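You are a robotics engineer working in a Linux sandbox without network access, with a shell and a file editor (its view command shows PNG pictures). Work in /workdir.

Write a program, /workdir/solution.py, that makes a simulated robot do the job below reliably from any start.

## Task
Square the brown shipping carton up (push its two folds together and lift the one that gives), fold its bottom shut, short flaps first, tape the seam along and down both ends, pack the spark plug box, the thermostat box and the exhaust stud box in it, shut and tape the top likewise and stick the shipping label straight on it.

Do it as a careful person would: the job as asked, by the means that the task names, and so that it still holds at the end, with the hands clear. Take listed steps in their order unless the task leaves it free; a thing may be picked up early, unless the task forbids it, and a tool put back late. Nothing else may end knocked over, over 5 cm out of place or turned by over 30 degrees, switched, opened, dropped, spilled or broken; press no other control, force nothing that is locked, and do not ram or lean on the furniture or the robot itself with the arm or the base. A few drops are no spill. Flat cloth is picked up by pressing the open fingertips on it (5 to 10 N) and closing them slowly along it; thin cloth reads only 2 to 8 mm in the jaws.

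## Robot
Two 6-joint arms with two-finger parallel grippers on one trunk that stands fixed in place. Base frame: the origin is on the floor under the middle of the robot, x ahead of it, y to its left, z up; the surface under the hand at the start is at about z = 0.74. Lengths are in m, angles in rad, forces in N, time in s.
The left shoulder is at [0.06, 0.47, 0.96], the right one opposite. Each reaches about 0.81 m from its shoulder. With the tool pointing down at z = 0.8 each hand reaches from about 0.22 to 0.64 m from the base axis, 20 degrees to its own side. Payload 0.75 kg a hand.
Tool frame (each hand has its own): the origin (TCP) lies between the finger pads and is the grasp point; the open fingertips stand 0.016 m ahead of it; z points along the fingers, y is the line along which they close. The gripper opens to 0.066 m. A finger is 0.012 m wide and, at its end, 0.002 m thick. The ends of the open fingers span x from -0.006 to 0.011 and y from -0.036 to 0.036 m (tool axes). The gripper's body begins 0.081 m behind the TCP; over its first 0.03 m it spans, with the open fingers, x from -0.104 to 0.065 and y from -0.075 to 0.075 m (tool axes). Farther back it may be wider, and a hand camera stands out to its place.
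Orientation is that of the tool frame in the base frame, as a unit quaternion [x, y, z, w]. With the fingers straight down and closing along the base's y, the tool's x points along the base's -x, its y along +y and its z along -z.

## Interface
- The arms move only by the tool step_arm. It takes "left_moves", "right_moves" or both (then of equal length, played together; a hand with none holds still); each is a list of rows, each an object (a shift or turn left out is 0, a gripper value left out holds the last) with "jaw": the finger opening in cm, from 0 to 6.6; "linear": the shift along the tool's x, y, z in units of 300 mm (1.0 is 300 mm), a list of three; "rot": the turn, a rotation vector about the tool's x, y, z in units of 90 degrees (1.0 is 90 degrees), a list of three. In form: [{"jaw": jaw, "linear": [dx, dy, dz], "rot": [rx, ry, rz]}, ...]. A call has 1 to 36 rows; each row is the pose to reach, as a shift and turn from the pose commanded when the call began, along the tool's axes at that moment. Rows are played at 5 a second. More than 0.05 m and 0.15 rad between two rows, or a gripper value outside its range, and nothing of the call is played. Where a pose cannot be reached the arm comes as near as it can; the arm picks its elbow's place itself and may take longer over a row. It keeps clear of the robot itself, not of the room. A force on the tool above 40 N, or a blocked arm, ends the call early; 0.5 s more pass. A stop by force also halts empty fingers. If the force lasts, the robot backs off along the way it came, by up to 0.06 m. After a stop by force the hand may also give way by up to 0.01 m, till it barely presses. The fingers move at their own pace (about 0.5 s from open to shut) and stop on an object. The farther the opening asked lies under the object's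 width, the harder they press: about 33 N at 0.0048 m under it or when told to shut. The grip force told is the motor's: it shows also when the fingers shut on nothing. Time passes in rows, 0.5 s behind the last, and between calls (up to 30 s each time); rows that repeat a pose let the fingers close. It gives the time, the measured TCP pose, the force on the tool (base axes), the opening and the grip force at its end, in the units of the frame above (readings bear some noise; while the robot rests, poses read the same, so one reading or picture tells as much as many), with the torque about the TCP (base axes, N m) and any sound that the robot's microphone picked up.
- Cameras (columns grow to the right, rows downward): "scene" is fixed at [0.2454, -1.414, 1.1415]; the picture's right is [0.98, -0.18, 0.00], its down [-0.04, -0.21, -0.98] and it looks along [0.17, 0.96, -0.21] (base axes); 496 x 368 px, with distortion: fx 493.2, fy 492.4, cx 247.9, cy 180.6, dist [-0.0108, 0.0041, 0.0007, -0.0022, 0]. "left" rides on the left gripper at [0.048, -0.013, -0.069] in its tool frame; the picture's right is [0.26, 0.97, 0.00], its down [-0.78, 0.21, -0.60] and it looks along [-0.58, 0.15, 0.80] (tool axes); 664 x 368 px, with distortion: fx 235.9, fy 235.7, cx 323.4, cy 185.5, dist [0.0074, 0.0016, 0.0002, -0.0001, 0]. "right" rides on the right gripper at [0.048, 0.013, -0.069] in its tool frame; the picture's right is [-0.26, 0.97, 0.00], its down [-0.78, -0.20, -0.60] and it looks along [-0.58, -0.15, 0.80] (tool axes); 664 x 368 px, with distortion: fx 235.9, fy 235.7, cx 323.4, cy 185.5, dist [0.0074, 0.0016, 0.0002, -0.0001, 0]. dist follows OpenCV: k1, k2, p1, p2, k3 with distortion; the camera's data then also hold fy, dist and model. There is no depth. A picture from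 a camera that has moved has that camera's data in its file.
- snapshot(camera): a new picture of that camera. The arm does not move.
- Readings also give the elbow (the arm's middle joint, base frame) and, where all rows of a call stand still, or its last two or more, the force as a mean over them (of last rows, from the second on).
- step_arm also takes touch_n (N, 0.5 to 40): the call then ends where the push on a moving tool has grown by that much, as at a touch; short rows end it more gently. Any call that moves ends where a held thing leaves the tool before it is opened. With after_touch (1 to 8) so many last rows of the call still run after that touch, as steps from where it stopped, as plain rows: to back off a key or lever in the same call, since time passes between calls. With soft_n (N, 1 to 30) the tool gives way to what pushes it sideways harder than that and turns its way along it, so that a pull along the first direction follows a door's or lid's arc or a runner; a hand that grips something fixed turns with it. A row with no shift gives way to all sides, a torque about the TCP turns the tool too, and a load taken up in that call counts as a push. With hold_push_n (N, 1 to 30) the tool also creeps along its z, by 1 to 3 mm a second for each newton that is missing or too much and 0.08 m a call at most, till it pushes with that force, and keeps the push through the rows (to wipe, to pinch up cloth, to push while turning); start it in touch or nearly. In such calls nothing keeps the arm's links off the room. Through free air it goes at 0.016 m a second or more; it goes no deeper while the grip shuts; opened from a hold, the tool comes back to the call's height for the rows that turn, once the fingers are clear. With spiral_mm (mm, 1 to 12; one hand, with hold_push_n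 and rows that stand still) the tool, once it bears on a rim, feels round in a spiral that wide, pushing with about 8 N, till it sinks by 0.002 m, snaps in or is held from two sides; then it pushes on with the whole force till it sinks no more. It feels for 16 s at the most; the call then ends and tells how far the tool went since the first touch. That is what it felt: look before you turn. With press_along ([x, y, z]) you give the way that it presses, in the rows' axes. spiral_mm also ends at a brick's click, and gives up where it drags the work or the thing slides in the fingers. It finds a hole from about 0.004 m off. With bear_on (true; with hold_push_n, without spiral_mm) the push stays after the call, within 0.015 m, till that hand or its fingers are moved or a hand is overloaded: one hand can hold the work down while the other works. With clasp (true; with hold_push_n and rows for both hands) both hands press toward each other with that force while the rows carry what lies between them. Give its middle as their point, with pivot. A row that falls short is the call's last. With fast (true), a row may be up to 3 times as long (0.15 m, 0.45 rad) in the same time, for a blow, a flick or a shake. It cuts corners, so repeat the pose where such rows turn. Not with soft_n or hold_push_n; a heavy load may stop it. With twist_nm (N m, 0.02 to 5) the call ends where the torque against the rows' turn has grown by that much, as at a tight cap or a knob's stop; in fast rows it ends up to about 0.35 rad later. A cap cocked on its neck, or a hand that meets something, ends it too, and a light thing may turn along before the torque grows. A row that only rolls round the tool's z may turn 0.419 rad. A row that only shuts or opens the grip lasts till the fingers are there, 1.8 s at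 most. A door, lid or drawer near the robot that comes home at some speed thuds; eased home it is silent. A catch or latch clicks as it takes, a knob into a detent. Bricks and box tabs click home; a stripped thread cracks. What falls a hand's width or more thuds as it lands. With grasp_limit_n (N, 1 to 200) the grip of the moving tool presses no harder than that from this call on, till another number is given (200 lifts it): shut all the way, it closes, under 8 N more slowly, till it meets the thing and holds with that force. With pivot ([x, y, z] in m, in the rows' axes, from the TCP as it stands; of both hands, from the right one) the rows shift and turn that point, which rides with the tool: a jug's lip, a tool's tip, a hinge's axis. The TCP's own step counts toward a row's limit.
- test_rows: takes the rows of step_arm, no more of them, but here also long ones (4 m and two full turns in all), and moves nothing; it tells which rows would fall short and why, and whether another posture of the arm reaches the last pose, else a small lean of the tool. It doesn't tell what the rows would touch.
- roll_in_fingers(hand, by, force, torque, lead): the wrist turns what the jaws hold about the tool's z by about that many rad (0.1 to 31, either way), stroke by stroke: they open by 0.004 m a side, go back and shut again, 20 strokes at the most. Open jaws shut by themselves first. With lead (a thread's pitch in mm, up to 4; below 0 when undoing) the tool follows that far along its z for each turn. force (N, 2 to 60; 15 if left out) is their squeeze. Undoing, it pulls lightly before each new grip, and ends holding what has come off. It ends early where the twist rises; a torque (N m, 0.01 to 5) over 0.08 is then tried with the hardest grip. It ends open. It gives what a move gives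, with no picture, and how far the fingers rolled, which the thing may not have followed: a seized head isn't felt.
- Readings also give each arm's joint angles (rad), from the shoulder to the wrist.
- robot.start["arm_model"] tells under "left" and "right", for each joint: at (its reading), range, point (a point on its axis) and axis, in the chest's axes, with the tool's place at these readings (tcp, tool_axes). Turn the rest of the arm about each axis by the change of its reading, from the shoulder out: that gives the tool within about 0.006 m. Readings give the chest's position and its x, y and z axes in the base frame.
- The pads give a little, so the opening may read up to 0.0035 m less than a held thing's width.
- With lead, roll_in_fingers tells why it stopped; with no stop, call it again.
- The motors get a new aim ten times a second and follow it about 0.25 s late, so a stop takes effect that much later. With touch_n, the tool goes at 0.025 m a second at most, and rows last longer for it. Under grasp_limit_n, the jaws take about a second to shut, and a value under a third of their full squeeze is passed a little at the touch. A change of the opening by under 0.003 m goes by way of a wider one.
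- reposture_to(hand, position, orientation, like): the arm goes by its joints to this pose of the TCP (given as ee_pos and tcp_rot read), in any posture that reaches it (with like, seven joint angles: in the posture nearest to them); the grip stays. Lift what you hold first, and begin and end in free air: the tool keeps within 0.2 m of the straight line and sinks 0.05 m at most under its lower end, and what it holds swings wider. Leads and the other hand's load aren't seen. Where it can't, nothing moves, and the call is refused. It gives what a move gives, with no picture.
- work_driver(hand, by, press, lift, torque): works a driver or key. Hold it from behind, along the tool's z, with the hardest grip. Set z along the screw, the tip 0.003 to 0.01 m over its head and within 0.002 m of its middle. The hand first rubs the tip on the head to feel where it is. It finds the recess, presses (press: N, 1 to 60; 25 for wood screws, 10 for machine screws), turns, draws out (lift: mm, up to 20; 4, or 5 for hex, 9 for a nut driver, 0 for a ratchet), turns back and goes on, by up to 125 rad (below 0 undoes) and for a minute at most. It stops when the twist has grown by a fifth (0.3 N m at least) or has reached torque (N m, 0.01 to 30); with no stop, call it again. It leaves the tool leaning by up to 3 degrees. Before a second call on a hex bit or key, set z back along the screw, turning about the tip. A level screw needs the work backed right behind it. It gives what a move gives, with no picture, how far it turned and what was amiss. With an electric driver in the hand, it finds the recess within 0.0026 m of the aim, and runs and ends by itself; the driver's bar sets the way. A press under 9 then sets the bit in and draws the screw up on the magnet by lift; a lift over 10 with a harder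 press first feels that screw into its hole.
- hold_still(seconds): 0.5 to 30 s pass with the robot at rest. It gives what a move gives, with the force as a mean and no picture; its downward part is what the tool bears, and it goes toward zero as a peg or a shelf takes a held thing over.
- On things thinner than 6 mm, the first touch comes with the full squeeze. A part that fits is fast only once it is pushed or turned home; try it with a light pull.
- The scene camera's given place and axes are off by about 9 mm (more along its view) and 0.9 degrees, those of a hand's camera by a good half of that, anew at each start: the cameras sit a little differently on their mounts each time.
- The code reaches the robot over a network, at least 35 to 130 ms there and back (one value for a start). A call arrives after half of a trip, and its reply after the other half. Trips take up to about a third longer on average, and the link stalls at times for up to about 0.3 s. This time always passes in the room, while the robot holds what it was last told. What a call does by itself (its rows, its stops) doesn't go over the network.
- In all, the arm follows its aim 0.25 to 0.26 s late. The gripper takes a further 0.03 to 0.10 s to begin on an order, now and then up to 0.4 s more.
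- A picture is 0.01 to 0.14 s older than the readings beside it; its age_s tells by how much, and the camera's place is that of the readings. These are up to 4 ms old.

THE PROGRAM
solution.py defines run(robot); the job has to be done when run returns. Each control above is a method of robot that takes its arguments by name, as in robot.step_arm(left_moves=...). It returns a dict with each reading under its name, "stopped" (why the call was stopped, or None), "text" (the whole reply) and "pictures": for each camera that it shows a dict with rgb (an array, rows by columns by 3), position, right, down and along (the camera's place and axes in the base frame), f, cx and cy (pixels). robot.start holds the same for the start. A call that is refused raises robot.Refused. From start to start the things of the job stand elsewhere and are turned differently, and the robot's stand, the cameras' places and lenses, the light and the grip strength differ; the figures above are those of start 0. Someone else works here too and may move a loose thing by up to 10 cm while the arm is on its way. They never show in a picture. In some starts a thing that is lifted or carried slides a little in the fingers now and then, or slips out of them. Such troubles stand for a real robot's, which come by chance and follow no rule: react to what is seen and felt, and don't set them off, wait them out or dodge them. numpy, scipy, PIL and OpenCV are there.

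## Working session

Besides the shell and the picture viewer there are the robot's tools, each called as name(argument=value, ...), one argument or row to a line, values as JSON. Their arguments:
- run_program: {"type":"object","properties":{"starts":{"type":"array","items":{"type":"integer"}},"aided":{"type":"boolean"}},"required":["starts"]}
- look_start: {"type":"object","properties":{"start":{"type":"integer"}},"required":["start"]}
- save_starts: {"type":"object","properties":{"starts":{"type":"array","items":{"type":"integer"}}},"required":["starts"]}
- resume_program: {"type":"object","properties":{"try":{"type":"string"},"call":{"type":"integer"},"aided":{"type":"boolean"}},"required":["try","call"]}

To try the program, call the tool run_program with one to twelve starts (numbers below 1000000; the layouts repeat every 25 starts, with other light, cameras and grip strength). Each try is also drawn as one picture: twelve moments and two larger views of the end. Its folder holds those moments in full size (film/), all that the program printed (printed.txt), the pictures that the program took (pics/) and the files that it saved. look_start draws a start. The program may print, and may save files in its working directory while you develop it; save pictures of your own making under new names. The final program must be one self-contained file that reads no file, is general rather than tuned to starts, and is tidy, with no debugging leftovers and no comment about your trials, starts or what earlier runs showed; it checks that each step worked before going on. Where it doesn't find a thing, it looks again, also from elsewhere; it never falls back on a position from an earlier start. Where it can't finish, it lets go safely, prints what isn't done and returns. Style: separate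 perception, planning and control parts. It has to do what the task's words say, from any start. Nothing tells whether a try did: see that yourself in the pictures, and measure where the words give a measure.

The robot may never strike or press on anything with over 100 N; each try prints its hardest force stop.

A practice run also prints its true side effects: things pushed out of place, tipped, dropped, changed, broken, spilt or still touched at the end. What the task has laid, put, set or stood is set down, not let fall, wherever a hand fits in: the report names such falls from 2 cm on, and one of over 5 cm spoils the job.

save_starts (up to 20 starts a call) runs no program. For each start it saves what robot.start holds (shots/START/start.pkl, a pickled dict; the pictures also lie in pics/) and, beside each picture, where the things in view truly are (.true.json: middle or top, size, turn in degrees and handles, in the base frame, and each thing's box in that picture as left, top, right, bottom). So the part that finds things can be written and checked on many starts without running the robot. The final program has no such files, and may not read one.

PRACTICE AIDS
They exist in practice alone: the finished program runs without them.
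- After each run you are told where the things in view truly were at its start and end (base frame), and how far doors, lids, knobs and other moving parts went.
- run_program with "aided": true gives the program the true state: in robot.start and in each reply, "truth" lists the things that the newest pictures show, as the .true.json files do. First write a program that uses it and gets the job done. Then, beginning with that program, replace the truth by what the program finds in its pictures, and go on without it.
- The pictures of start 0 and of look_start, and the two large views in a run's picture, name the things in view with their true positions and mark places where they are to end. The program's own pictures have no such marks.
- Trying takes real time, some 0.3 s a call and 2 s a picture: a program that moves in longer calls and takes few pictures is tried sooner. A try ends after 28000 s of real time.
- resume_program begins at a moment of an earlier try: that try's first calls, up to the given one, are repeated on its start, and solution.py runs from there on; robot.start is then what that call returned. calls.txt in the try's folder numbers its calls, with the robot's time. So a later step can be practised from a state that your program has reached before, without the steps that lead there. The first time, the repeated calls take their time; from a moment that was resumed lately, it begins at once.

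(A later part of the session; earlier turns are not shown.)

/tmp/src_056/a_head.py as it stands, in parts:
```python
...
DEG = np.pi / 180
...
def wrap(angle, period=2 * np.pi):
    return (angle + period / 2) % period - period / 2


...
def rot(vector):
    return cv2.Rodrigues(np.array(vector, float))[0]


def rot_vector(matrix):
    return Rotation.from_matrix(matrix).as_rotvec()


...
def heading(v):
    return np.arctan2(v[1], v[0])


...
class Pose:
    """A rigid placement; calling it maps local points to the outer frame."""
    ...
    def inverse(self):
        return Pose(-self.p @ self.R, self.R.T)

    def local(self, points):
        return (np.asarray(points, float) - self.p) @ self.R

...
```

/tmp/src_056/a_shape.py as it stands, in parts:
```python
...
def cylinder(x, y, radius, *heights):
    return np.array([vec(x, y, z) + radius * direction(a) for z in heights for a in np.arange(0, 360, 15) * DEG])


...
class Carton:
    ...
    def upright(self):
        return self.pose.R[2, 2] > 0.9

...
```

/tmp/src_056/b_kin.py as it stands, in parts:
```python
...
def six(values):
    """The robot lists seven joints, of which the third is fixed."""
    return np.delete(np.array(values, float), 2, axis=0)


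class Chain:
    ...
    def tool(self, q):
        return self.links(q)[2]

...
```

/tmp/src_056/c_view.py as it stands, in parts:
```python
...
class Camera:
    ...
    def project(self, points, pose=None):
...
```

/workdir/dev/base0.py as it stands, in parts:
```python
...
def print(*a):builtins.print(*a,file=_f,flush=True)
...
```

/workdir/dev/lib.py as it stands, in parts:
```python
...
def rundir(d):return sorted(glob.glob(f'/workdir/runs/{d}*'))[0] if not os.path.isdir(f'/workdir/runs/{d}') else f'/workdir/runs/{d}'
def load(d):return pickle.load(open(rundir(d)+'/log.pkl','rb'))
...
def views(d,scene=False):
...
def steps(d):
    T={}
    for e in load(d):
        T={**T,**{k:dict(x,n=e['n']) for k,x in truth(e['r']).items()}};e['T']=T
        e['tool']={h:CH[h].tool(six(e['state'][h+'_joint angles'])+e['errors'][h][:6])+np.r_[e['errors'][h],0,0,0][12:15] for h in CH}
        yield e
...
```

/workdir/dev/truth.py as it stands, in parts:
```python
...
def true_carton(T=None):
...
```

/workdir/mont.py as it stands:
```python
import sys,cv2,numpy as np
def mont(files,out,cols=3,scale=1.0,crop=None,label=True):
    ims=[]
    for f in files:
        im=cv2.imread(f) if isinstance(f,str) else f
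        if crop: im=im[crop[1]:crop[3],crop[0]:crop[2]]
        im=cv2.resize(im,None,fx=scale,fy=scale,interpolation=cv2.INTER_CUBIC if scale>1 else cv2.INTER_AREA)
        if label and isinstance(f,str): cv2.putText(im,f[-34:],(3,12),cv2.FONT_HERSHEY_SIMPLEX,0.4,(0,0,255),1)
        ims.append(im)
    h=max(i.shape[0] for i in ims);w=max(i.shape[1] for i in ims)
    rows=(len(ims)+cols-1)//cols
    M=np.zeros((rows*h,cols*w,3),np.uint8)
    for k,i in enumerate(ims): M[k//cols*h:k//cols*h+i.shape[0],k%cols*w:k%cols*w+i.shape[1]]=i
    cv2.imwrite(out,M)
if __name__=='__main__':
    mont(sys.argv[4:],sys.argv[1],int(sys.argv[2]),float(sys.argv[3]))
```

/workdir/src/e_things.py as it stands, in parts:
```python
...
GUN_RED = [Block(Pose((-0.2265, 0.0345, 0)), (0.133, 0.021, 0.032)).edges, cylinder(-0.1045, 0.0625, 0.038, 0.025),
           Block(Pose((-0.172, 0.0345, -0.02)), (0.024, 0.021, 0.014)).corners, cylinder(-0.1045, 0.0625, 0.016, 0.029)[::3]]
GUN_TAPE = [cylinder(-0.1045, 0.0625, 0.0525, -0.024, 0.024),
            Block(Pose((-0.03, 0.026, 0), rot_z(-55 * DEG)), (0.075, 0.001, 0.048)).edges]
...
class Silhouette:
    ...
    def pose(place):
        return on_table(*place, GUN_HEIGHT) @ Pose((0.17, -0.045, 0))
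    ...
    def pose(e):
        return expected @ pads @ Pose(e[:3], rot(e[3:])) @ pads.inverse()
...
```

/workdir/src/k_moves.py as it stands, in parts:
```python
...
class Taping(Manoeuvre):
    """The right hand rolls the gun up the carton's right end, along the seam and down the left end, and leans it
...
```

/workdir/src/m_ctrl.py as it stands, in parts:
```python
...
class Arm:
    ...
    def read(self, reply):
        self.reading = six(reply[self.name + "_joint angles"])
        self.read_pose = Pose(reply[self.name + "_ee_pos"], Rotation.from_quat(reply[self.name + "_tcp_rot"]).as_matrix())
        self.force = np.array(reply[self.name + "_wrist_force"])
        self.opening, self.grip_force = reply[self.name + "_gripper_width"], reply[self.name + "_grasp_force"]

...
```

```bash
cd /workdir; awk '/CHECKPOINT 10 /{f=1} f' runs/060_start30/out.txt | grep -v "!!" | sed -n 1,56p | cut -c1-140
```

```text
[593 1252s] CHECKPOINT 10 1252.4
[600 1265s] swing 90 (366,18,792 -74) t0 sk92 fl -55,84,-54,87 l lag -5,4,-7 F 5,-3,10 r lag 7,-7,-4 F -6,-4,-1
[603 1269s] swing 158 (365,19,793 -75) t0 sk92 fl -55,151,-54,150 l lag 0,11,-8 F 10,-23,-3 r lag 10,-10,-6 F -4,2,1
[605 1279s] swing 70 (364,20,792 -75) t0 sk92 fl -55,91,-54,90 l lag 0,1,-1 F 11,-14,-3 r lag 6,-1,9 F 11,13,-3
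[609 1284s] carton (364,20,792 -75) t0 sk92 fl -55,91,-54,90 err 1,1,0.8 sk -2 fl 1,-1,1,0 mm 0.020
[609 1284s] DONE fold the short flaps of the top cpu 1 06:51:48
[610 1286s] CHECKPOINT 11 1285.8
[617 1296s] swing 0 (365,20,792 -75) t0 sk92 fl -6,91,-4,90 l lag -4,-2,-3 F 20,-10,-5 r lag 8,0,2 F -6,-16,-1
[618 1299s] swing 100 (365,20,792 -75) t0 sk92 fl 90,91,88,90 l lag -6,2,-5 F 4,1,9 r lag 6,-5,-6 F -7,-8,8
[620 1307s] swing 40 (365,20,792 -75) t0 sk92 fl 47,91,45,90 l lag 0,2,2 F -12,8,1 r lag 0,0,4 F 7,16,-3
[624 1312s] carton (365,20,792 -75) t0 sk92 fl 47,91,45,90 err 0,1,0.8 sk -1 fl 2,-1,1,0 mm 0.029
[624 1312s] DONE fold the long flaps of the top cpu 1 06:52:28
[625 1314s] CHECKPOINT 12 1313.8
[635 1326s] clasped -0.0042 (366,20,792 -75) t0 sk92 fl 47,91,45,90 l lag 0,-4,0 F -13,16,12 r lag -2,5,2 F -11,-14,7
[636 1330s] borne (361,-187,795 -61) t1 sk92 fl 47,91,45,90 l lag 1,-2,4 F -9,24,10 r lag -3,8,1 F -10,-7,2
[642 1338s] carton (360,-187,792 -61) t0 sk92 fl 46,91,45,90 err 2,0,1.3 sk 0 fl 3,-1,1,0 mm 0.030
[644 1342s] gun err -2,-1,-0.3
[658 1371s] held gun true 6,-1,-18 seen 5,0,-19
[664 1380s] holding (360,-187,792 -61) t0 sk92 fl 90,91,90,90 l lag -1,8,-36 F -5,11,20 r lag 0,0,-4 F 5,3,-7
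[666 1385s] roll 112,-57,13,-5 K -1,-2,-2 true 125,13,-57 read 120,10,-57 lean 15,1 F 4,10,-4 w22.6 rip
[667 1387s] roll 112,-57,13,-10 K -1,-2,-2 true 126,10,-60 read 117,2,-59 lean 15,1 F 5,13,-3 w23.6 
[668 1391s] roll 112,-3,15,-10 K -1,-2,-2 true 124,14,-9 read 118,4,-7 lean 17,2 F 7,5,-13 w23.6 
[669 1393s] roll 114,14,17,-10 K -1,-2,-2 true 102,20,9 read 98,7,12 lean 14,4 F 1,3,-10 w22.6 
[670 1396s] roll 102,21,18,0 K -1,-2,-2 true 115,24,21 read 106,7,22 lean 22,5 F 1,-10,-5 w22.3 
[671 1398s] roll 90,16,18,0 K -1,-2,-2 true 104,24,17 read 92,8,18 lean 22,5 F 3,0,2 w22.3 
[672 1400s] roll 87,-2,17,0 K -1,-2,-2 true 100,28,9 read 91,13,10 lean 21,6 F -4,3,10 w22.3 
[673 1404s] roll 10,-4,15,0 K -1,-2,-2 true 31,19,9 read 21,12,7 lean 21,4 F 4,-8,3 w22.4 snap
[678 1416s] steady (360,-187,792 -61) t0 sk92 fl 90,91,90,90 l lag -5,11,-42 F -8,10,21 r lag -5,0,-11 F -2,-5,5
[679 1419s] roll -45,-4,13,0 K -1,-2,-2 true -28,12,8 read -37,12,8 lean 18,2 F 8,-5,6 w22.4 rip, rip
[680 1423s] roll -104,-4,13,0 K -1,-2,-2 true -87,10,8 read -98,12,8 lean 17,2 F 8,-5,4 w22.4 rip, rip
[681 1425s] roll -112,14,20,0 K -1,-2,-2 true -108,2,9 read -112,2,10 lean 22,1 F 12,-8,-7 w22.1 
[682 1432s] roll -128,18,48,0 K -1,-2,-2 true -122,6,15 read -128,7,13 lean 50,1 F 17,-9,-5 w22.0 
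[683 1435s] roll -135,8,55,0 K -1,-2,-2 true -129,5,3 read -133,6,1 lean 57,1 F 19,-8,-3 w22.0 
[684 1437s] roll -127,-2,59,0 K -1,-2,-2 true -124,7,-4 read -128,7,-6 lean 61,2 F 5,-2,0 w22.0 
[685 1438s] roll -110,-2,62,0 K -1,-2,-2 true -121,5,-1 read -124,9,0 lean 61,2 F -13,1,-6 w22.0 rip
[686 1441s] roll -110,-2,62,5 K -1,-2,-2 true -100,8,7 read -103,11,6 lean 68,1 F 10,-6,0 w22.0 
[687 1443s] roll -110,-2,62,13 K -1,-2,-2 true -88,-2,21 read -92,1,19 lean 73,1 F -12,8,-11 w22.0 
[688 1446s] roll -110,-2,62,21 K -1,-2,-2 true -81,12,36 read -83,3,41 lean 77,5 F 12,-6,-3 w21.8 
[689 1447s] roll -110,-2,62,22 K -1,-2,-2 true -79,14,37 read -82,4,42 lean 77,5 F -3,-1,0 w21.8 snap
[690 1449s] roll -110,-22,62,22 K -1,-2,-2 true -76,12,14 read -80,3,19 lean 78,5 F 8,-6,1 w21.8 
[691 1451s] roll -110,-42,62,22 K -1,-2,-2 true -76,17,9 read -79,8,12 lean 79,5 F -2,0,5 w21.8 
[692 1453s] roll -110,-62,62,22 K -1,-2,-2 true -71,15,10 read -81,8,-9 lean 84,4 F -3,1,6 w22.6 rip
[693 1456s] roll -110,-48,55,22 K -1,-2,-2 true -65,8,10 read -78,2,-8 lean 77,3 F -19,9,-8 w22.6 
[694 1460s] roll -110,-54,39,22 K -1,-2,-2 true -44,8,8 read -70,9,-18 lean 66,2 F -15,8,-1 w23.3 rip
[695 1463s] roll -108,-58,31,22 K -1,-2,-2 true -28,4,6 read -73,9,-31 lean 62,0 F -14,8,2 w24.3 rip
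[696 1469s] roll -110,-48,55,22 K -1,-2,-2 true -64,-5,9 read -75,5,-6 lean 78,-1 F 16,-8,1 w22.3 
[697 1473s] roll -110,-54,39,22 K -1,-2,-2 true -45,-4,8 read -67,9,-13 lean 65,-2 F -15,8,-1 w22.8 rip, rip
[698 1476s] roll -108,-58,31,22 K -1,-2,-2 true -29,1,7 read -70,10,-29 lean 61,-1 F -13,8,-1 w24.0 rip
[699 1481s] roll -160,-50,42,0 K -1,-2,-2 true -184,-62,-59 read -161,1,-57 lean 33,-21 F 17,-7,-2 w23.0 snap
[705 1506s] gun down [0.005 -0.003 0.007] (361,-187,792 -61) t0 sk92 fl 90,91,90,90 l lag 4,1,2 F 8,-2,1 r lag -5,3,-6 F -9,6,10
[709 1513s] gun err -1,-1,-0.1
[712 1517s] carton (360,-187,792 -61) t0 sk92 fl 90,91,90,90 err 0,0,0.5 sk 0 fl 0,-1,0,0 mm 0.024
[715 1520s] TAPE [-0.09 -0 ]
[717 1524s] gun err -3,-1,-0.1
[731 1553s] held gun true 7,-2,-20 seen 6,0,-23
[736 1561s] holding (360,-187,792 -61) t0 sk92 fl 90,91,90,90 l lag -3,9,-36 F -6,12,20 r lag -2,0,-3 F 4,5,-5
```

```bash
cd /workdir; export OMP_NUM_THREADS=1; cat > dev/gy.py <<'E'
exec(open('/workdir/dev/lib.py').read())
import re
from scipy.optimize import least_squares
def gun_true(g,P):
    c,h=np.array(g['centre']),np.array(g['handles'][0])
    def f(e):
        G=P@Pose(e[:3],rot(e[3:]))
        return np.r_[(G((-.1425,.053,0))-c)/.0004,(G((-.2359,.036,0))-h)/.0004,wrap(heading(G.R[:,0])-g['yaw']*DEG)/(.5*DEG),(np.arccos(G.R[2,2])-g['tilt']*DEG)/(.35*DEG),e[3:]/.06]
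    r=least_squares(f,np.zeros(6),x_scale=[.01]*3+[.1]*3);return P@Pose(r.x[:3],rot(r.x[3:])),r.cost
def rows(d):
    L={e['n']:e for e in steps(d)};o=[]
    for l in open(rundir(d)+'/out.txt'):
        m=re.match(r'\[(\d+) \d+s\] roll (\S+) .*K (\S+) .*true (\S+) read (\S+) lean (\S+)',l)
        if not m:continue
        e=L[int(m[1])];s=e['state'];g=e['T']['red tape gun'];P=e['tool']['right'];S=upright(true_carton(e['T'])).top
        G,c=gun_true(g,P@Taping.GRIP.inverse())
        o.append(dict(d=d,n=e['n'],st=eval(m[2]),K=eval(m[3]),old=eval(m[4]),read=eval(m[5]),G=(S.inverse()@G).__dict__ if hasattr(G,'__dict__') else dict(p=(S.inverse()@G).p,R=(S.inverse()@G).R),rel=rot_vector((P.inverse()@G@Taping.GRIP).R)/DEG,w=s['right_gripper_width']*1e3,g=s['right_grasp_force'],heard=e['r'].get('heard') or '',c=c,fresh=g['n']==e['n'],T=np.array(s['right_torque'])@P.R))
    return o
if __name__=='__main__':
    for d in sys.argv[1:]:pickle.dump(rows(d),open('/tmp/gy_%s.pkl'%d,'wb'))
E
python3 dev/gy.py 055_start26 055_start28 056_start25 056_start27 059_start27 060_start29 060_start30; cat > /tmp/a.py <<'E'
import pickle,glob,numpy as np
for f in sorted(glob.glob('/tmp/gy_*')):
    R=pickle.load(open(f,'rb'));print('\n',f[8:-4],round(R[0]['g']),end='');last=0
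    for r in R:
        p=r['G']['p']*1e3;ax=r['G']['R'][:,2]
        if r['st'][2]>=61 and p[0]<-118 and p[2]<-5:
            if r['n']>last+2:print()
            last=r['n'];print('z%d y%d a%d w%.1f%s|'%(-p[2],p[1],np.degrees(ax[0]),r['w']-22,' '+r['heard'].replace('rip','R').replace('snap','S').replace(', ','') if r['heard'] else ''),end='')
E
python3 /tmp/a.py
```

```text
 055_start26 33
z36 y-24 a-5 w0.0|z49 y-23 a-5 w0.0|z59 y-21 a-5 w0.0|z64 y-22 a-5 w0.0|
z47 y-7 a-2 w1.0 R|z59 y-9 a-3 w1.0|z69 y-7 a-4 w1.0|
z39 y-13 a-3 w0.7 R|z50 y-12 a-3 w0.7 R|z62 y-11 a-4 w0.7 SR|z70 y-14 a-4 w0.7|
 055_start28 30
z41 y-10 a-3 w0.8 R|z55 y-8 a-3 w0.8 R|z65 y-9 a-3 w0.8|z70 y-10 a-3 w0.8|
z36 y-2 a-1 w0.8 R|z50 y-3 a-2 w1.1 R|z62 y-2 a-2 w1.1 SR|z71 y-2 a-2 w1.1 R|
 056_start25 28
z46 y0 a-2 w1.2 R|z56 y0 a-2 w1.2|z64 y0 a-2 w1.2|
z34 y-2 a-2 w0.8 R|z46 y0 a-3 w0.8 R|z57 y0 a-3 w0.8 SR|z62 y0 a-3 w0.8|
 056_start27 21
z51 y-8 a-3 w1.0|z63 y-8 a-3 w1.0|
z38 y-6 a-2 w0.5|z51 y-7 a-3 w0.5|z60 y-8 a-3 w0.7|
z43 y-12 a-2 w0.7|z53 y-13 a-3 w0.7|z59 y-13 a-3 w0.7|
z49 y-9 a-2 w0.7|z58 y-6 a-2 w1.0|z63 y-6 a-2 w1.0|
 059_start27 22
z45 y-8 a-3 w0.5|z44 y-7 a-3 w1.0|z38 y-14 a-2 w3.5 SR|z59 y-13 a-2 w3.5|z64 y-13 a-2 w3.5|
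 060_start29 22
z15 y-13 a-2 w0.7 R|z14 y-13 a-2 w1.4|z13 y-13 a-2 w2.7|z33 y-16 a-3 w3.1|z50 y-15 a-2 w3.1|
z5 y-8 a-1 w0.4 R|
z5 y-2 a-1 w0.1 R|
z16 y-13 a-2 w0.4|z19 y-14 a-3 w1.4|z16 y-19 a-3 w2.6 R|z41 y-18 a-4 w2.6|z56 y-19 a-4 w2.6|
z6 y-9 a-1 w0.1 R|z20 y-11 a-3 w1.7|z20 y-12 a-2 w2.4|z20 y-12 a-2 w3.1|z40 y-17 a-4 w3.2|z57 y-16 a-4 w3.2|
 060_start30 24
z17 y-3 a-2 w0.6|z25 y-5 a-2 w1.4|z24 y-5 a-2 w1.6 R|z43 y-6 a-2 w1.8 R|z61 y-6 a-2 w1.9|
z20 y-2 a0 w0.8 R|z21 y-2 a1 w1.6|z22 y0 a1 w2.0|z41 y-1 a0 w2.2 R|z52 y-1 a0 w2.2 R|
```

```bash
cd /workdir; export OMP_NUM_THREADS=1; sed -n 156,200p src/e_things.py; grep -n "class Silhouette" -A62 src/c_view.py; cat > /tmp/a.py <<'E'
__name__='x';exec(open('/workdir/dev/gy.py').read())
V=views('058_start27');v=V[-1];P=v.chains['right'].tool(six(v.state['right_joint angles'])+v.chains['right'].errors[:6])
G,c=gun_true(v.T['red tape gun'],P@Taping.GRIP.inverse())
im=img(v,1.6)
for part in GUN_RED+GUN_TAPE+[cylinder(0,0,.012,-.025,.025)]:
    Q=G(part);Q=Q[v.pose.local(Q)[:,2]>.01]
    for p in v.project(Q):cv2.circle(im,tuple(np.int32(p*1.6)),1,(0,255,0),-1)
cv2.imwrite('v/a.png',im);print(G.local(v.pose.p))
E
python3 /tmp/a.py
```

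```text
    """The Silhouettes of the tape gun's red parts, and of those together with its tape."""
    labels = cv2.connectedComponents(closed(red | view.mask("tape"), 7).astype(np.uint8))[1]
    return [Silhouette(view, mask, view.pale_mask) for mask in (red, np.isin(labels, labels[red]))]


def gun_misfit(pairs, pose):
    red, tape = [pose(part) for part in GUN_RED], [pose(part) for part in GUN_TAPE]
    return np.concatenate([np.append(reds.misfit(red), whole.misfit(red + tape)) for reds, whole in pairs])


def find_gun(views, table):
    """The pose of the tape gun where it lies on the table, or None."""
    reds = [(view, patch(view, opened(view.mask("red"), 3), table, 0.045, 0.3, 0.001)) for view in views]
    pairs = [gun_silhouettes(view, red) for view, red in reds if red is not None]
    if not pairs:
        return None

    def pose(place):
        return on_table(*place, GUN_HEIGHT) @ Pose((0.17, -0.045, 0))
    middle = pairs[0][0].middle(0.045)
    place, off = fit_model(lambda place: gun_misfit(pairs, pose(place)), [(*middle[:2], yaw) for yaw in np.arange(-2, 4)],
                           vec(0.05, 0.05, 1))
    return pose(place) if off < 0.15 else None


def gun_lies_at(view, pose):
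    """Whether the tape gun's red handle and roll show where this pose has them."""
    red = grown(view.mask("red"), 7)
    regions = [view.covered(pose(part)) & ~view.robot_mask for part in GUN_RED[:2]]
    return all((red & region).sum() >= 0.6 * region.sum() - 100 for region in regions)


def track_gun(view, expected):
    """The pose of the tape gun in the other hand, or None. It may have slid and turned between the pads."""
    silhouettes = []
    for colour, part in (("red", GUN_RED[0]), ("tape", GUN_TAPE[0])):
        mask = pieces_at(opened(closed(view.mask(colour), 3), 3), grown(view.covered(expected(part)), 15), 400)
        if mask is None:
            return None
        silhouettes.append(Silhouette(view, mask, view.pale_mask))
    pads = Pose((-0.18, 0.035, 0))

    def pose(e):
        return expected @ pads @ Pose(e[:3], rot(e[3:])) @ pads.inverse()
    e, off = fit_model(lambda e: gun_misfit([silhouettes], pose(e)), [np.zeros(6)], vec(0.01, 0.0005, 0.004, 0.002, 0.08, 0.002))
[-0.2745  0.0587  0.0038]
```

View /workdir/v/a.png

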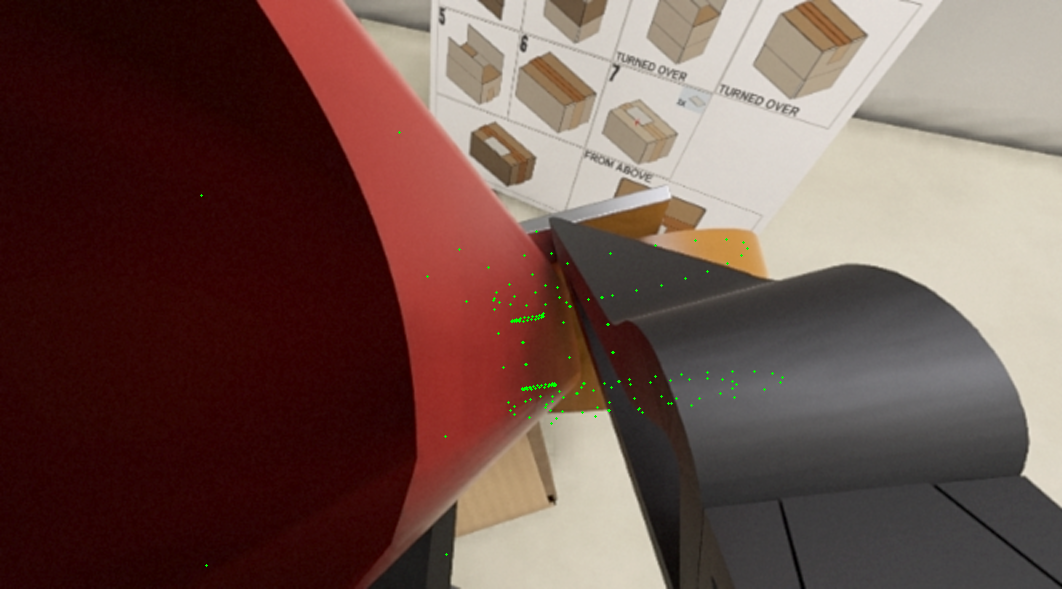

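```bash
cd /workdir; export OMP_NUM_THREADS=1; cat > dev/gy2.py <<'E'
import pickle,glob,numpy as np,sys
print('true y (minus read y) [pitch] at: start low, start up, top begin, x=10, x=-100, air, far touch, far last')
for f in sorted(sum([glob.glob('/tmp/gy_%s*'%a) for a in sys.argv[1:]],[])):
    R=pickle.load(open(f,'rb'));S=[];last=0
    for r in R:
        if r['n']>last+15:S.append([])
        S[-1].append(r);last=r['n']
    for s in S[:6]:
        pick=[[r for r in s if r['st'][0]>100 and r['st'][1]<-40][:1],[r for r in s if r['st'][0]>100 and r['st'][1]==-3][:1],[r for r in s if 80<r['st'][0]<90 and r['st'][1]<0][:1],[r for r in s if r['st'][0]==10],[r for r in s if r['st'][0]<-95 and r['st'][2]==13],[r for r in s if r['st'][0]<-132 and r['st'][2]>50][:1],[r for r in s if r['st'][2]>61][:1],[r for r in s if r['st'][2]>61 and r['G']['p'][2]<-.045][:1]]
        print(f[8:11],f[-6:-4],round(R[0]['g']),'K%3d'%s[0]['K'][1],*['%3d(%3d)[%2d]'%(p[0]['G']['p'][1]*1e3,p[0]['G']['p'][1]*1e3-p[0]['read'][1],p[0]['rel'][1]) if p else ' '*12 for p in pick])
E
python3 dev/gy2.py 0
```

```text
true y (minus read y) [pitch] at: start low, start up, top begin, x=10, x=-100, air, far touch, far last
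055 26 33 K -3  -1(  2)[ 1]   1(  0)[ 1]   8( -6)[ 0]  -2( -8)[-1]              -29(-27)[-6] -26(-27)[-6] -23(-20)[-5]
055 26 33 K -1   4(  3)[ 0]   1( -3)[ 0]   7( -5)[ 0]   2( -7)[-1]              -10( -5)[-1]  -7( -6)[-2]  -7( -6)[-2]
055 26 33 K -1   0( -2)[ 0]   4( -1)[ 0]   3( -6)[ 0]   4( -7)[-1]              -10( -8)[-1] -13(-11)[-2] -12(-11)[-2]
055 28 30 K -3   2(  0)[ 0]   2( -2)[ 0]   8( -5)[-1]   3( -4)[-1]               -8( -9)[-1] -10(-13)[-3]  -8(-12)[-3]
055 28 30 K -2   5(  2)[ 0]   5(  2)[ 0]   9( -2)[ 0]   7( -4)[ 0]               -1( -1)[ 1]  -2( -8)[-1]  -3( -9)[-2]
056 25 28 K -1   0(  0)[ 0]   0( -4)[ 0]   5( -6)[-1]   2( -5)[-1]   2( -6)[-1]   1(  3)[ 1]   0(  0)[ 0]   0(  0)[ 0]
056 25 28 K -1   1( -2)[ 0]   3( -2)[ 0]   4( -5)[ 0]   9( -3)[ 0]   8( -5)[ 0]   0( -7)[ 0]  -2(-11)[-2]   0( -9)[-2]
056 27 21 K -4   2(  0)[ 2]   0( -3)[ 1]                                                                              
056 27 21 K -3   3(  2)[ 4]  10(  4)[ 4]  11( -4)[ 2]   2( -4)[ 2]   0( -8)[ 1]  -7( -5)[ 3]  -8( -6)[ 2]  -8( -6)[ 2]
056 27 21 K -4   3(  0)[ 3]   7(  0)[ 3]   5( -9)[ 1]   0( -9)[ 1]   0(-12)[ 1]  -6(-12)[ 1]  -6(-11)[ 0]  -7(-11)[ 0]
056 27 21 K -3   4(  0)[ 3]   8(  1)[ 3]   4( -8)[ 1]   0( -8)[ 1]  -2(-12)[ 0] -11(-12)[ 1] -12(-12)[ 0] -13(-13)[ 0]
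056 27 21 K -4   3(  0)[ 4]   9(  4)[ 5]   9( -5)[ 2]   1( -6)[ 2]   0( -9)[ 2]  -6( -5)[ 4]  -9( -8)[ 2]  -9( -8)[ 2]
059 27 22 K -4   3(  0)[ 3]   0( -7)[ 0]   4( -9)[ 0]  -6(-14)[ 0] -11(-20)[-1]  -6( -8)[ 2]  -8( -9)[ 1]  -8( -9)[ 1]
060 29 22 K -2   3(  0)[ 1]   4(  0)[ 1]   7( -4)[ 0]   2( -6)[ 0]   1( -6)[ 0]  -7( -7)[ 0] -13(-11)[-1] -15(-14)[-2]
060 29 22 K -2   3(  0)[ 3]   2(  0)[ 3]   4( -8)[ 1]   0( -8)[ 1]  -2(-11)[ 1] -13(-11)[ 2] -12(-12)[ 2]             
060 29 22 K -2   3(  0)[ 3]   4( -1)[ 3]   7( -5)[ 2]   2( -5)[ 2]  -2( -8)[ 2]  -8( -9)[ 2]  -8(-10)[ 1]             
060 29 22 K -2   4(  2)[ 4]   8(  2)[ 4]  13(  0)[ 3]   6( -3)[ 2]   3( -5)[ 2]  -1( -2)[ 3]  -2( -5)[ 2]             
060 29 22 K  0   1( -2)[ 2]  -2( -4)[ 1]   1(-12)[ 0]  -3(-12)[ 0]  -7(-15)[ 0] -14(-12)[ 1] -13(-11)[ 1] -19(-19)[ 0]
060 29 22 K -3   6(  2)[ 0]   7(  3)[ 0]  16(  3)[ 1]   9(  3)[ 0]   6(  0)[ 0]  -2( -2)[ 0]   0( -1)[ 0]             
060 30 24 K  1  10(  7)[ 5]  12(  5)[ 5]   9( -4)[ 2]   2( -7)[ 2]   3( -9)[ 2]  -3( -8)[ 2]  -3( -9)[ 1]             
060 30 24 K  0  10(  4)[ 3]  12(  4)[ 3]  10( -4)[ 1]   4( -4)[ 1]   6( -6)[ 1]  -3( -5)[ 1]  -1( -6)[ 0]             
060 30 24 K  0   6(  0)[ 3]  10(  1)[ 3]  11( -2)[ 2]   4( -2)[ 2]   6( -4)[ 1]   1(  0)[ 3]   0( -3)[ 2]             
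060 30 24 K -1  10(  6)[ 3]   9(  5)[ 3]   9( -4)[ 1]   5( -3)[ 1]   6( -6)[ 1]   0( -1)[ 2]  -3( -5)[ 0]  -6(-10)[ 0]
060 30 24 K -2  13(  3)[ 4]  20( 16)[ 8]  30( 17)[ 8]  16(  4)[ 5]   6( -5)[ 3]   5(  0)[ 5]   6( -2)[ 4]             
060 30 24 K  0   9(  3)[ 5]  15( 10)[ 7]  28( 15)[ 9]  16(  5)[ 7]   2( -7)[ 4]   3(  1)[ 6]   4(  0)[ 5]             
```

```bash
cd /workdir; export OMP_NUM_THREADS=1; sed -n 200,204p src/e_things.py; grep -n "def mask" -B2 -A14 src/c_view.py; grep -n "^COLOURS" -A8 src/c_view.py; grep -n "def sample" -A6 src/*.py;  grep -n "def confirm_carton" -A12 src/n_look.py
```

```text
    e, off = fit_model(lambda e: gun_misfit([silhouettes], pose(e)), [np.zeros(6)], vec(0.01, 0.0005, 0.004, 0.002, 0.08, 0.002))
    return pose(e) if off < 0.3 else None


def carton_silhouettes(views, guess, gun):
111-        return cv2.GaussianBlur(log[..., ::2] - log[..., 1:2] - self.chain.white.astype(np.float32), (0, 0), 0.8)
112-
113:    def mask(self, colour):
114-        hue, tolerance, least, most = COLOURS[colour]
115-        a, b = np.moveaxis(self.chroma, -1, 0)
116-        strength = np.hypot(a, b)
117-        return ((np.abs(wrap(np.arctan2(b, a) - hue * DEG)) < tolerance * DEG) & (strength > least)
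118-                & (strength < most) & (self.rgb.max(2) > 45))
119-
120-    @cached_property
121-    def light(self):
122-        return self.rgb.max(2) / np.percentile(self.rgb[..., 1], 90)
123-
124-    def tinted(self, tint, within):
125-        return np.linalg.norm(cv2.GaussianBlur(self.chroma, (0, 0), 1.2) - tint, axis=2) < within
126-
127-    @cached_property
7:COLOURS = {"card": (-52, 17, 0.17, 0.43), "tape": (-55, 16, 0.47, 1.6), "red": (-2, 16, 0.45, 2.0),
8-           "yellow": (-90, 16, 0.45, 2.5), "green": (-158, 22, 0.26, 2.0), "blue": (131, 11, 0.27, 2.0)}
9-NEUTRAL = vec(-0.04, 0.12)
10-
11-
12-def square(size):
13-    return np.ones((size, size), np.uint8)
14-
15-
src/c_view.py:28:def sample(image, pixels):
src/c_view.py-29-    """Interpolated values at pixels (..., 2); 0 outside the picture."""
src/c_view.py-30-    grid = np.clip(pixels, -9, 9999).astype(np.float32).reshape(len(pixels), -1, 2)
src/c_view.py-31-    values = cv2.remap(np.asarray(image, np.float32), grid, None, cv2.INTER_LINEAR)
src/c_view.py-32-    return values.reshape(pixels.shape[:-1] + image.shape[2:])
src/c_view.py-33-
src/c_view.py-34-
110:    def confirm_carton(self, arm):
111-        """A last look before the hands touch the carton, in case somebody has moved it.
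112-        A place that has been doubted and found right is not doubted again."""
113-        carton = self.world.carton
114-        if self.doubted_place and stride(self.doubted_place, carton.pose) < 0.01:
115-            self.doubted_place = None
116-        elif carton_has_moved(self.pilot.look(arm), carton, self.world.gun):
117-            self.doubted_place = carton.pose
118-            raise Failure("the carton is not where it was")
119-
120-    def goods(self, name):
121-        """One of the small boxes, looked at anew from close by."""
122-        place = self.world.goods[name].pose.p
```

```bash
cd /workdir; wc -l src/*; cat mk.sh; cat dev/harness.py; cat dev/exp.py; cat dev/ed.py
```

```text
   146 src/a_head.py
   126 src/a_shape.py
    91 src/b_kin.py
   218 src/c_view.py
   151 src/d_calib.py
   336 src/e_things.py
    27 src/f_world.py
    54 src/h_plan.py
   117 src/i_route.py
    66 src/j_grasp.py
   326 src/k_moves.py
   236 src/l_layout.py
   306 src/m_ctrl.py
   190 src/n_look.py
   551 src/p_job.py
    12 src/q_run.py
  2953 total
#!/bin/bash
# usage: mk.sh LAST [rundir:checkpoint ...]
cd /workdir; cat src/*.py dev/harness.py dev/truth.py dev/exp.py > solution.py
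echo "LAST=$1;RESUME=[]" >> solution.py; shift
for a in "$@"; do d=${a%:*}; k=${a#*:}; l=$(grep "CHECKPOINT $k " runs/$d/out.txt); echo "$d $l"; echo "RESUME.append(('$d',$k,${l##* }))" >> solution.py; done
python3 -m py_compile solution.py; date +%T

# ---- development harness ----
import pickle, os, builtins, traceback, sys, time, types
np.set_printoptions(precision=4, suppress=True, linewidth=220)
_out = open('out.txt', 'a')
class Spy:
    def __init__(s, robot):
        s._r = robot; s.start = robot.start; s.Refused = robot.Refused; s.n = 0; s.log = []; s.last = robot.start; s.T = {}; s.t = robot.start.get('time_s', 0)
        s.upd(robot.start)
    def upd(s, r):
        for x in r.get('truth', []): s.T[x['name'].replace('brown shipping ', '').replace('carton ', '')] = dict(x, n=s.n)
    def __getattr__(s, name):
        def call(**k):
            r = getattr(s._r, name)(**k); s.n += 1; s.upd(r)
            if 'time_s' in r: s.last = r; s.t = r['time_s']
            for key, v in r.items():
                if (key not in s.start or key == 'heard') and key not in ('taken', 'stops so far', 'truth') and 'allow a turn' not in key and 'mean' not in key: note('!!', key, str(v)[:110]) if str(v).replace('rip','').strip(', ') else 0
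            e = dict(n=s.n, kind=name, r=r, state={k: v for k, v in s.last.items() if k not in ('truth', 'pictures', 'text')}, args=k)
            if JOB: e['aim'] = {a.name: a.joints for a in JOB.arms}; e['errors'] = {a.name: a.chain.errors.copy() for a in JOB.arms}; e['white'] = {a.name: a.chain.white for a in JOB.arms}
            s.log.append(e)
            return r
        return call
JOB = SPY = None
import re
def note(*a): builtins.print('[%d %.0fs]' % (SPY.n, SPY.t), re.sub(r'(?<=\S) +', ' ', re.sub(r'array|np.float64|\.(?=[ \],])|(?<=\[) +', '', ' '.join(map(str, a)))), file=_out, flush=True)
def where(): return '<'.join('%s:%d'%(f.name,f.lineno) for f in traceback.extract_tb(sys.exc_info()[2])[:0:-1])
def scene(): JOB.pilot.play(); SPY.snapshot(camera='scene')
def _mm(v): return ','.join('%d'%round(x*1e3) for x in v)
def _dg(v): return ','.join('%d'%round(x/DEG) for x in np.ravel(v))
def _fresh(k): return k in SPY.T and SPY.T[k]['n']==SPY.n
def _perr(P,Q,per=2*np.pi): return 'None' if P is None else _mm((P.p-Q.p)[:2])+',%.1f'%(wrap(P.yaw-Q.yaw,per)/DEG)
def _pl(P): return '(%s %s)'%(_mm(P.p),_dg(P.yaw))
def _tgun(): g=SPY.T['red tape gun'];return on_table(*g['centre'][:2],g['yaw']*DEG,.029)@Pose((.1425,-.053,0))
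def _hgun(P):
    g=SPY.T['red tape gun'];c,h=np.array(g['centre']),np.array(g['handles'][0]);a=P.R@unit((.0934,.017,0));b=unit(c-h)
    RR=rot(np.cross(a,b))@P.R;return Pose((c+h)/2-RR@vec(-.1425-.0467,.053-.0085,0),RR)
def _TK():
    K=upright(true_carton());K.old='' if any(v['n']==SPY.n and 'now' in v for v in SPY.T.values()) else 'OLD';return K
def _ks(K): return '%s%s t%s sk%s fl %s'%(K.old,_pl(K.pose),_dg(np.arccos(np.clip(K.pose.R[2,2],-1,1))),_dg(K.skew),_dg(K.flaps[0]))
def probe(kind,*a):
    if not SPY.T: return note(kind,*[x if not isinstance(x,Pose) else _pl(x) for x in a if not isinstance(x,(Manoeuvre,Block))],_pl(JOB.world.carton.pose),*([_dg(JOB.world.carton.flaps[0])] if kind=='carton' else [_mm(a[0].top.local((JOB.right.pose@a[0].grip.inverse()).p)),_mm(JOB.right.force@a[0].top.R/1e3)] if kind=='roller' else ['%s lag %s F %s'%(x.name[0],_mm(x.lag),_mm(x.force/1e3)) for x in JOB.arms] if kind=='state' else []))
    try: _probe(kind,*a)
    except Exception as e: note(kind,'probe?',repr(e)[:60])
def _probe(kind,*a):
    J=JOB;W=J.world;T=SPY.T
    if kind=='survey':
        t=T['label feeder'];K=_TK()
        note('survey flat',_pl(K.pose),_perr(W.carton.pose,K.pose),'gun',_perr(W.gun,_tgun()),'feeder',_perr(W.feeder,on_table(*t['centre'][:2],(t['yaw']+90)*DEG)),*[_perr(W.goods[n].pose,true_box(n).pose,np.pi) for n in GOODS],'st',*map(_pl,(J.squaring_station,J.folding_station,J.taping_station)))
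    elif kind=='flat': K=_TK();note('flat',_ks(K),'err',_perr(W.carton.pose,K.pose))
    elif kind=='carton': K=_TK();C=W.carton;note('carton',_ks(K),'err',_perr(C.pose,K.pose),'sk',_dg(C.skew-K.skew),'fl',_dg(C.flaps[0]-K.flaps[0]),'mm %.3f'%a[0])
    elif kind in GOODS:
        b=a[0] if a else W.goods[kind];t=true_box(kind);note(kind[:5],'' if _fresh(kind) else 'OLD',_pl(t.pose),'tilt',T[kind]['tilt'],'err',_perr(b and b.pose,t.pose,np.pi),*(['in',_mm(_TK().pose.local(t.pose.p))] if a[1:] else []))
    elif kind=='gun': note('gun err',_perr(W.gun,_tgun()))
    elif kind=='held gun': G=_hgun(a[1]);note('held gun','' if _fresh('red tape gun') else 'OLD','true',_mm(a[1].local(G.p)),'seen',a[0] and _mm(a[1].local(a[0].p)))
    elif kind=='roller':
        p=a[0];K=_TK();P=J.right.pose@p.twisted(np.sign(a[1][3])*J.pried).inverse();G=_hgun(P);S=K.top
        note('roll',_mm(np.array(a[1])/1e3),K.old,'K',_mm(p.top.local(S.p)),'' if _fresh('red tape gun') else 'OLD','true',_mm(S.local(G.p)),'read',_mm(p.top.local(P.p)),'lean',_dg(np.arcsin((G.R[:,0]@S.R)[:2])),'F',_mm(J.right.force@S.R/1e3),'w%.1f'%(J.right.opening*1e3),SPY.log[-1]['r'].get('heard') or '')
    elif kind=='label':
        t=T['shipping label'];P=Pose(t['centre'],rot_z((t['yaw']+90)*DEG));note('label',_pl(P),'tilt',t['tilt'],'err',_perr(a[0],P,np.pi),*(['on carton',_mm(_TK().top.local(P.p)),_dg(wrap(P.yaw-_TK().pose.yaw,np.pi))] if a[1:] else []))
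    elif kind=='state': note(*a,_ks(_TK()),*['%s lag %s F %s'%(x.name[0],_mm(x.lag),_mm(x.force/1e3)) for x in J.arms])
    else: note(kind,*a)
class _P(pickle.Pickler):
    def persistent_id(s, o):
        if o is SPY: return 'spy'
        if isinstance(o, (type, types.FunctionType)) and globals().get(o.__name__) is o and o.__module__ == Pose.__module__: return 'g:' + o.__name__
class _U(pickle.Unpickler):
    def persistent_load(s, i): return SPY if i == 'spy' else globals()[i[2:]]
def checkpoint(name):
    JOB.pilot.play()
    if SPY.log and SPY.log[-1]['kind'] == 'snapshot': SPY.hold_still(seconds=0.5)
    with open('ck_%s.pkl' % name, 'wb') as f: _P(f).dump((JOB, SPY.n, SPY.T))
    note('CHECKPOINT', name, SPY.t)
def run(robot):
    global JOB, SPY
    SPY = Spy(robot); first = 0
    if robot.start.get('time_s', 1) > 0:
        d, first = min(((abs(t - robot.start['time_s']), d, k) for d, k, t in RESUME))[1:]
        JOB, SPY.n, SPY.T = _U(open('/workdir/runs/%s/ck_%s.pkl' % (d, first), 'rb')).load(); first += 1
        J=Job(types.SimpleNamespace(start=pickle.load(open('/workdir/shots/0/start.pkl','rb'))))
        for a,b in((JOB,J),(JOB.pilot,J.pilot),(JOB.lookout,J.lookout),(JOB.world,J.world),*zip(JOB.arms,J.arms)):[vars(a).setdefault(k,v) for k,v in vars(b).items()]
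    else: JOB = Job(SPY)
    try:
        for k, (what, step) in list(enumerate(JOB.steps()))[first:LAST + 1]:
            t = time.process_time(); JOB.insist(step)
            note('DONE', what, 'cpu', round(time.process_time() - t), time.strftime('%T')); checkpoint(k)
        if LAST>=14: JOB.leave()
        builtins.print('ok', LAST)
    except Exception:
        note('Traceback', where(), repr(sys.exc_info()[1])); builtins.print(k, repr(sys.exc_info()[1])[:90])
        for c in ('scene', 'left', 'right'): SPY.snapshot(camera=c)
    finally:
        pickle.dump(SPY.log, open('log.pkl', 'wb'))
def sub(f,*pairs):
    f='/workdir/'+(f if '/' in f else 'src/'+f+'.py');s=open(f).read()
    for a,b in zip(pairs[::2],pairs[1::2]):
        assert a in s,(f,a);s=s.replace(a,b)
    open(f,'w').write(s)
def cut(f,a,b,new):
    f='/workdir/'+(f if '/' in f else 'src/'+f+'.py');s=open(f).read();i=s.index(a);j=s.index(b,i+1) if b else len(s);open(f,'w').write(s[:i]+new+s[j:])
```

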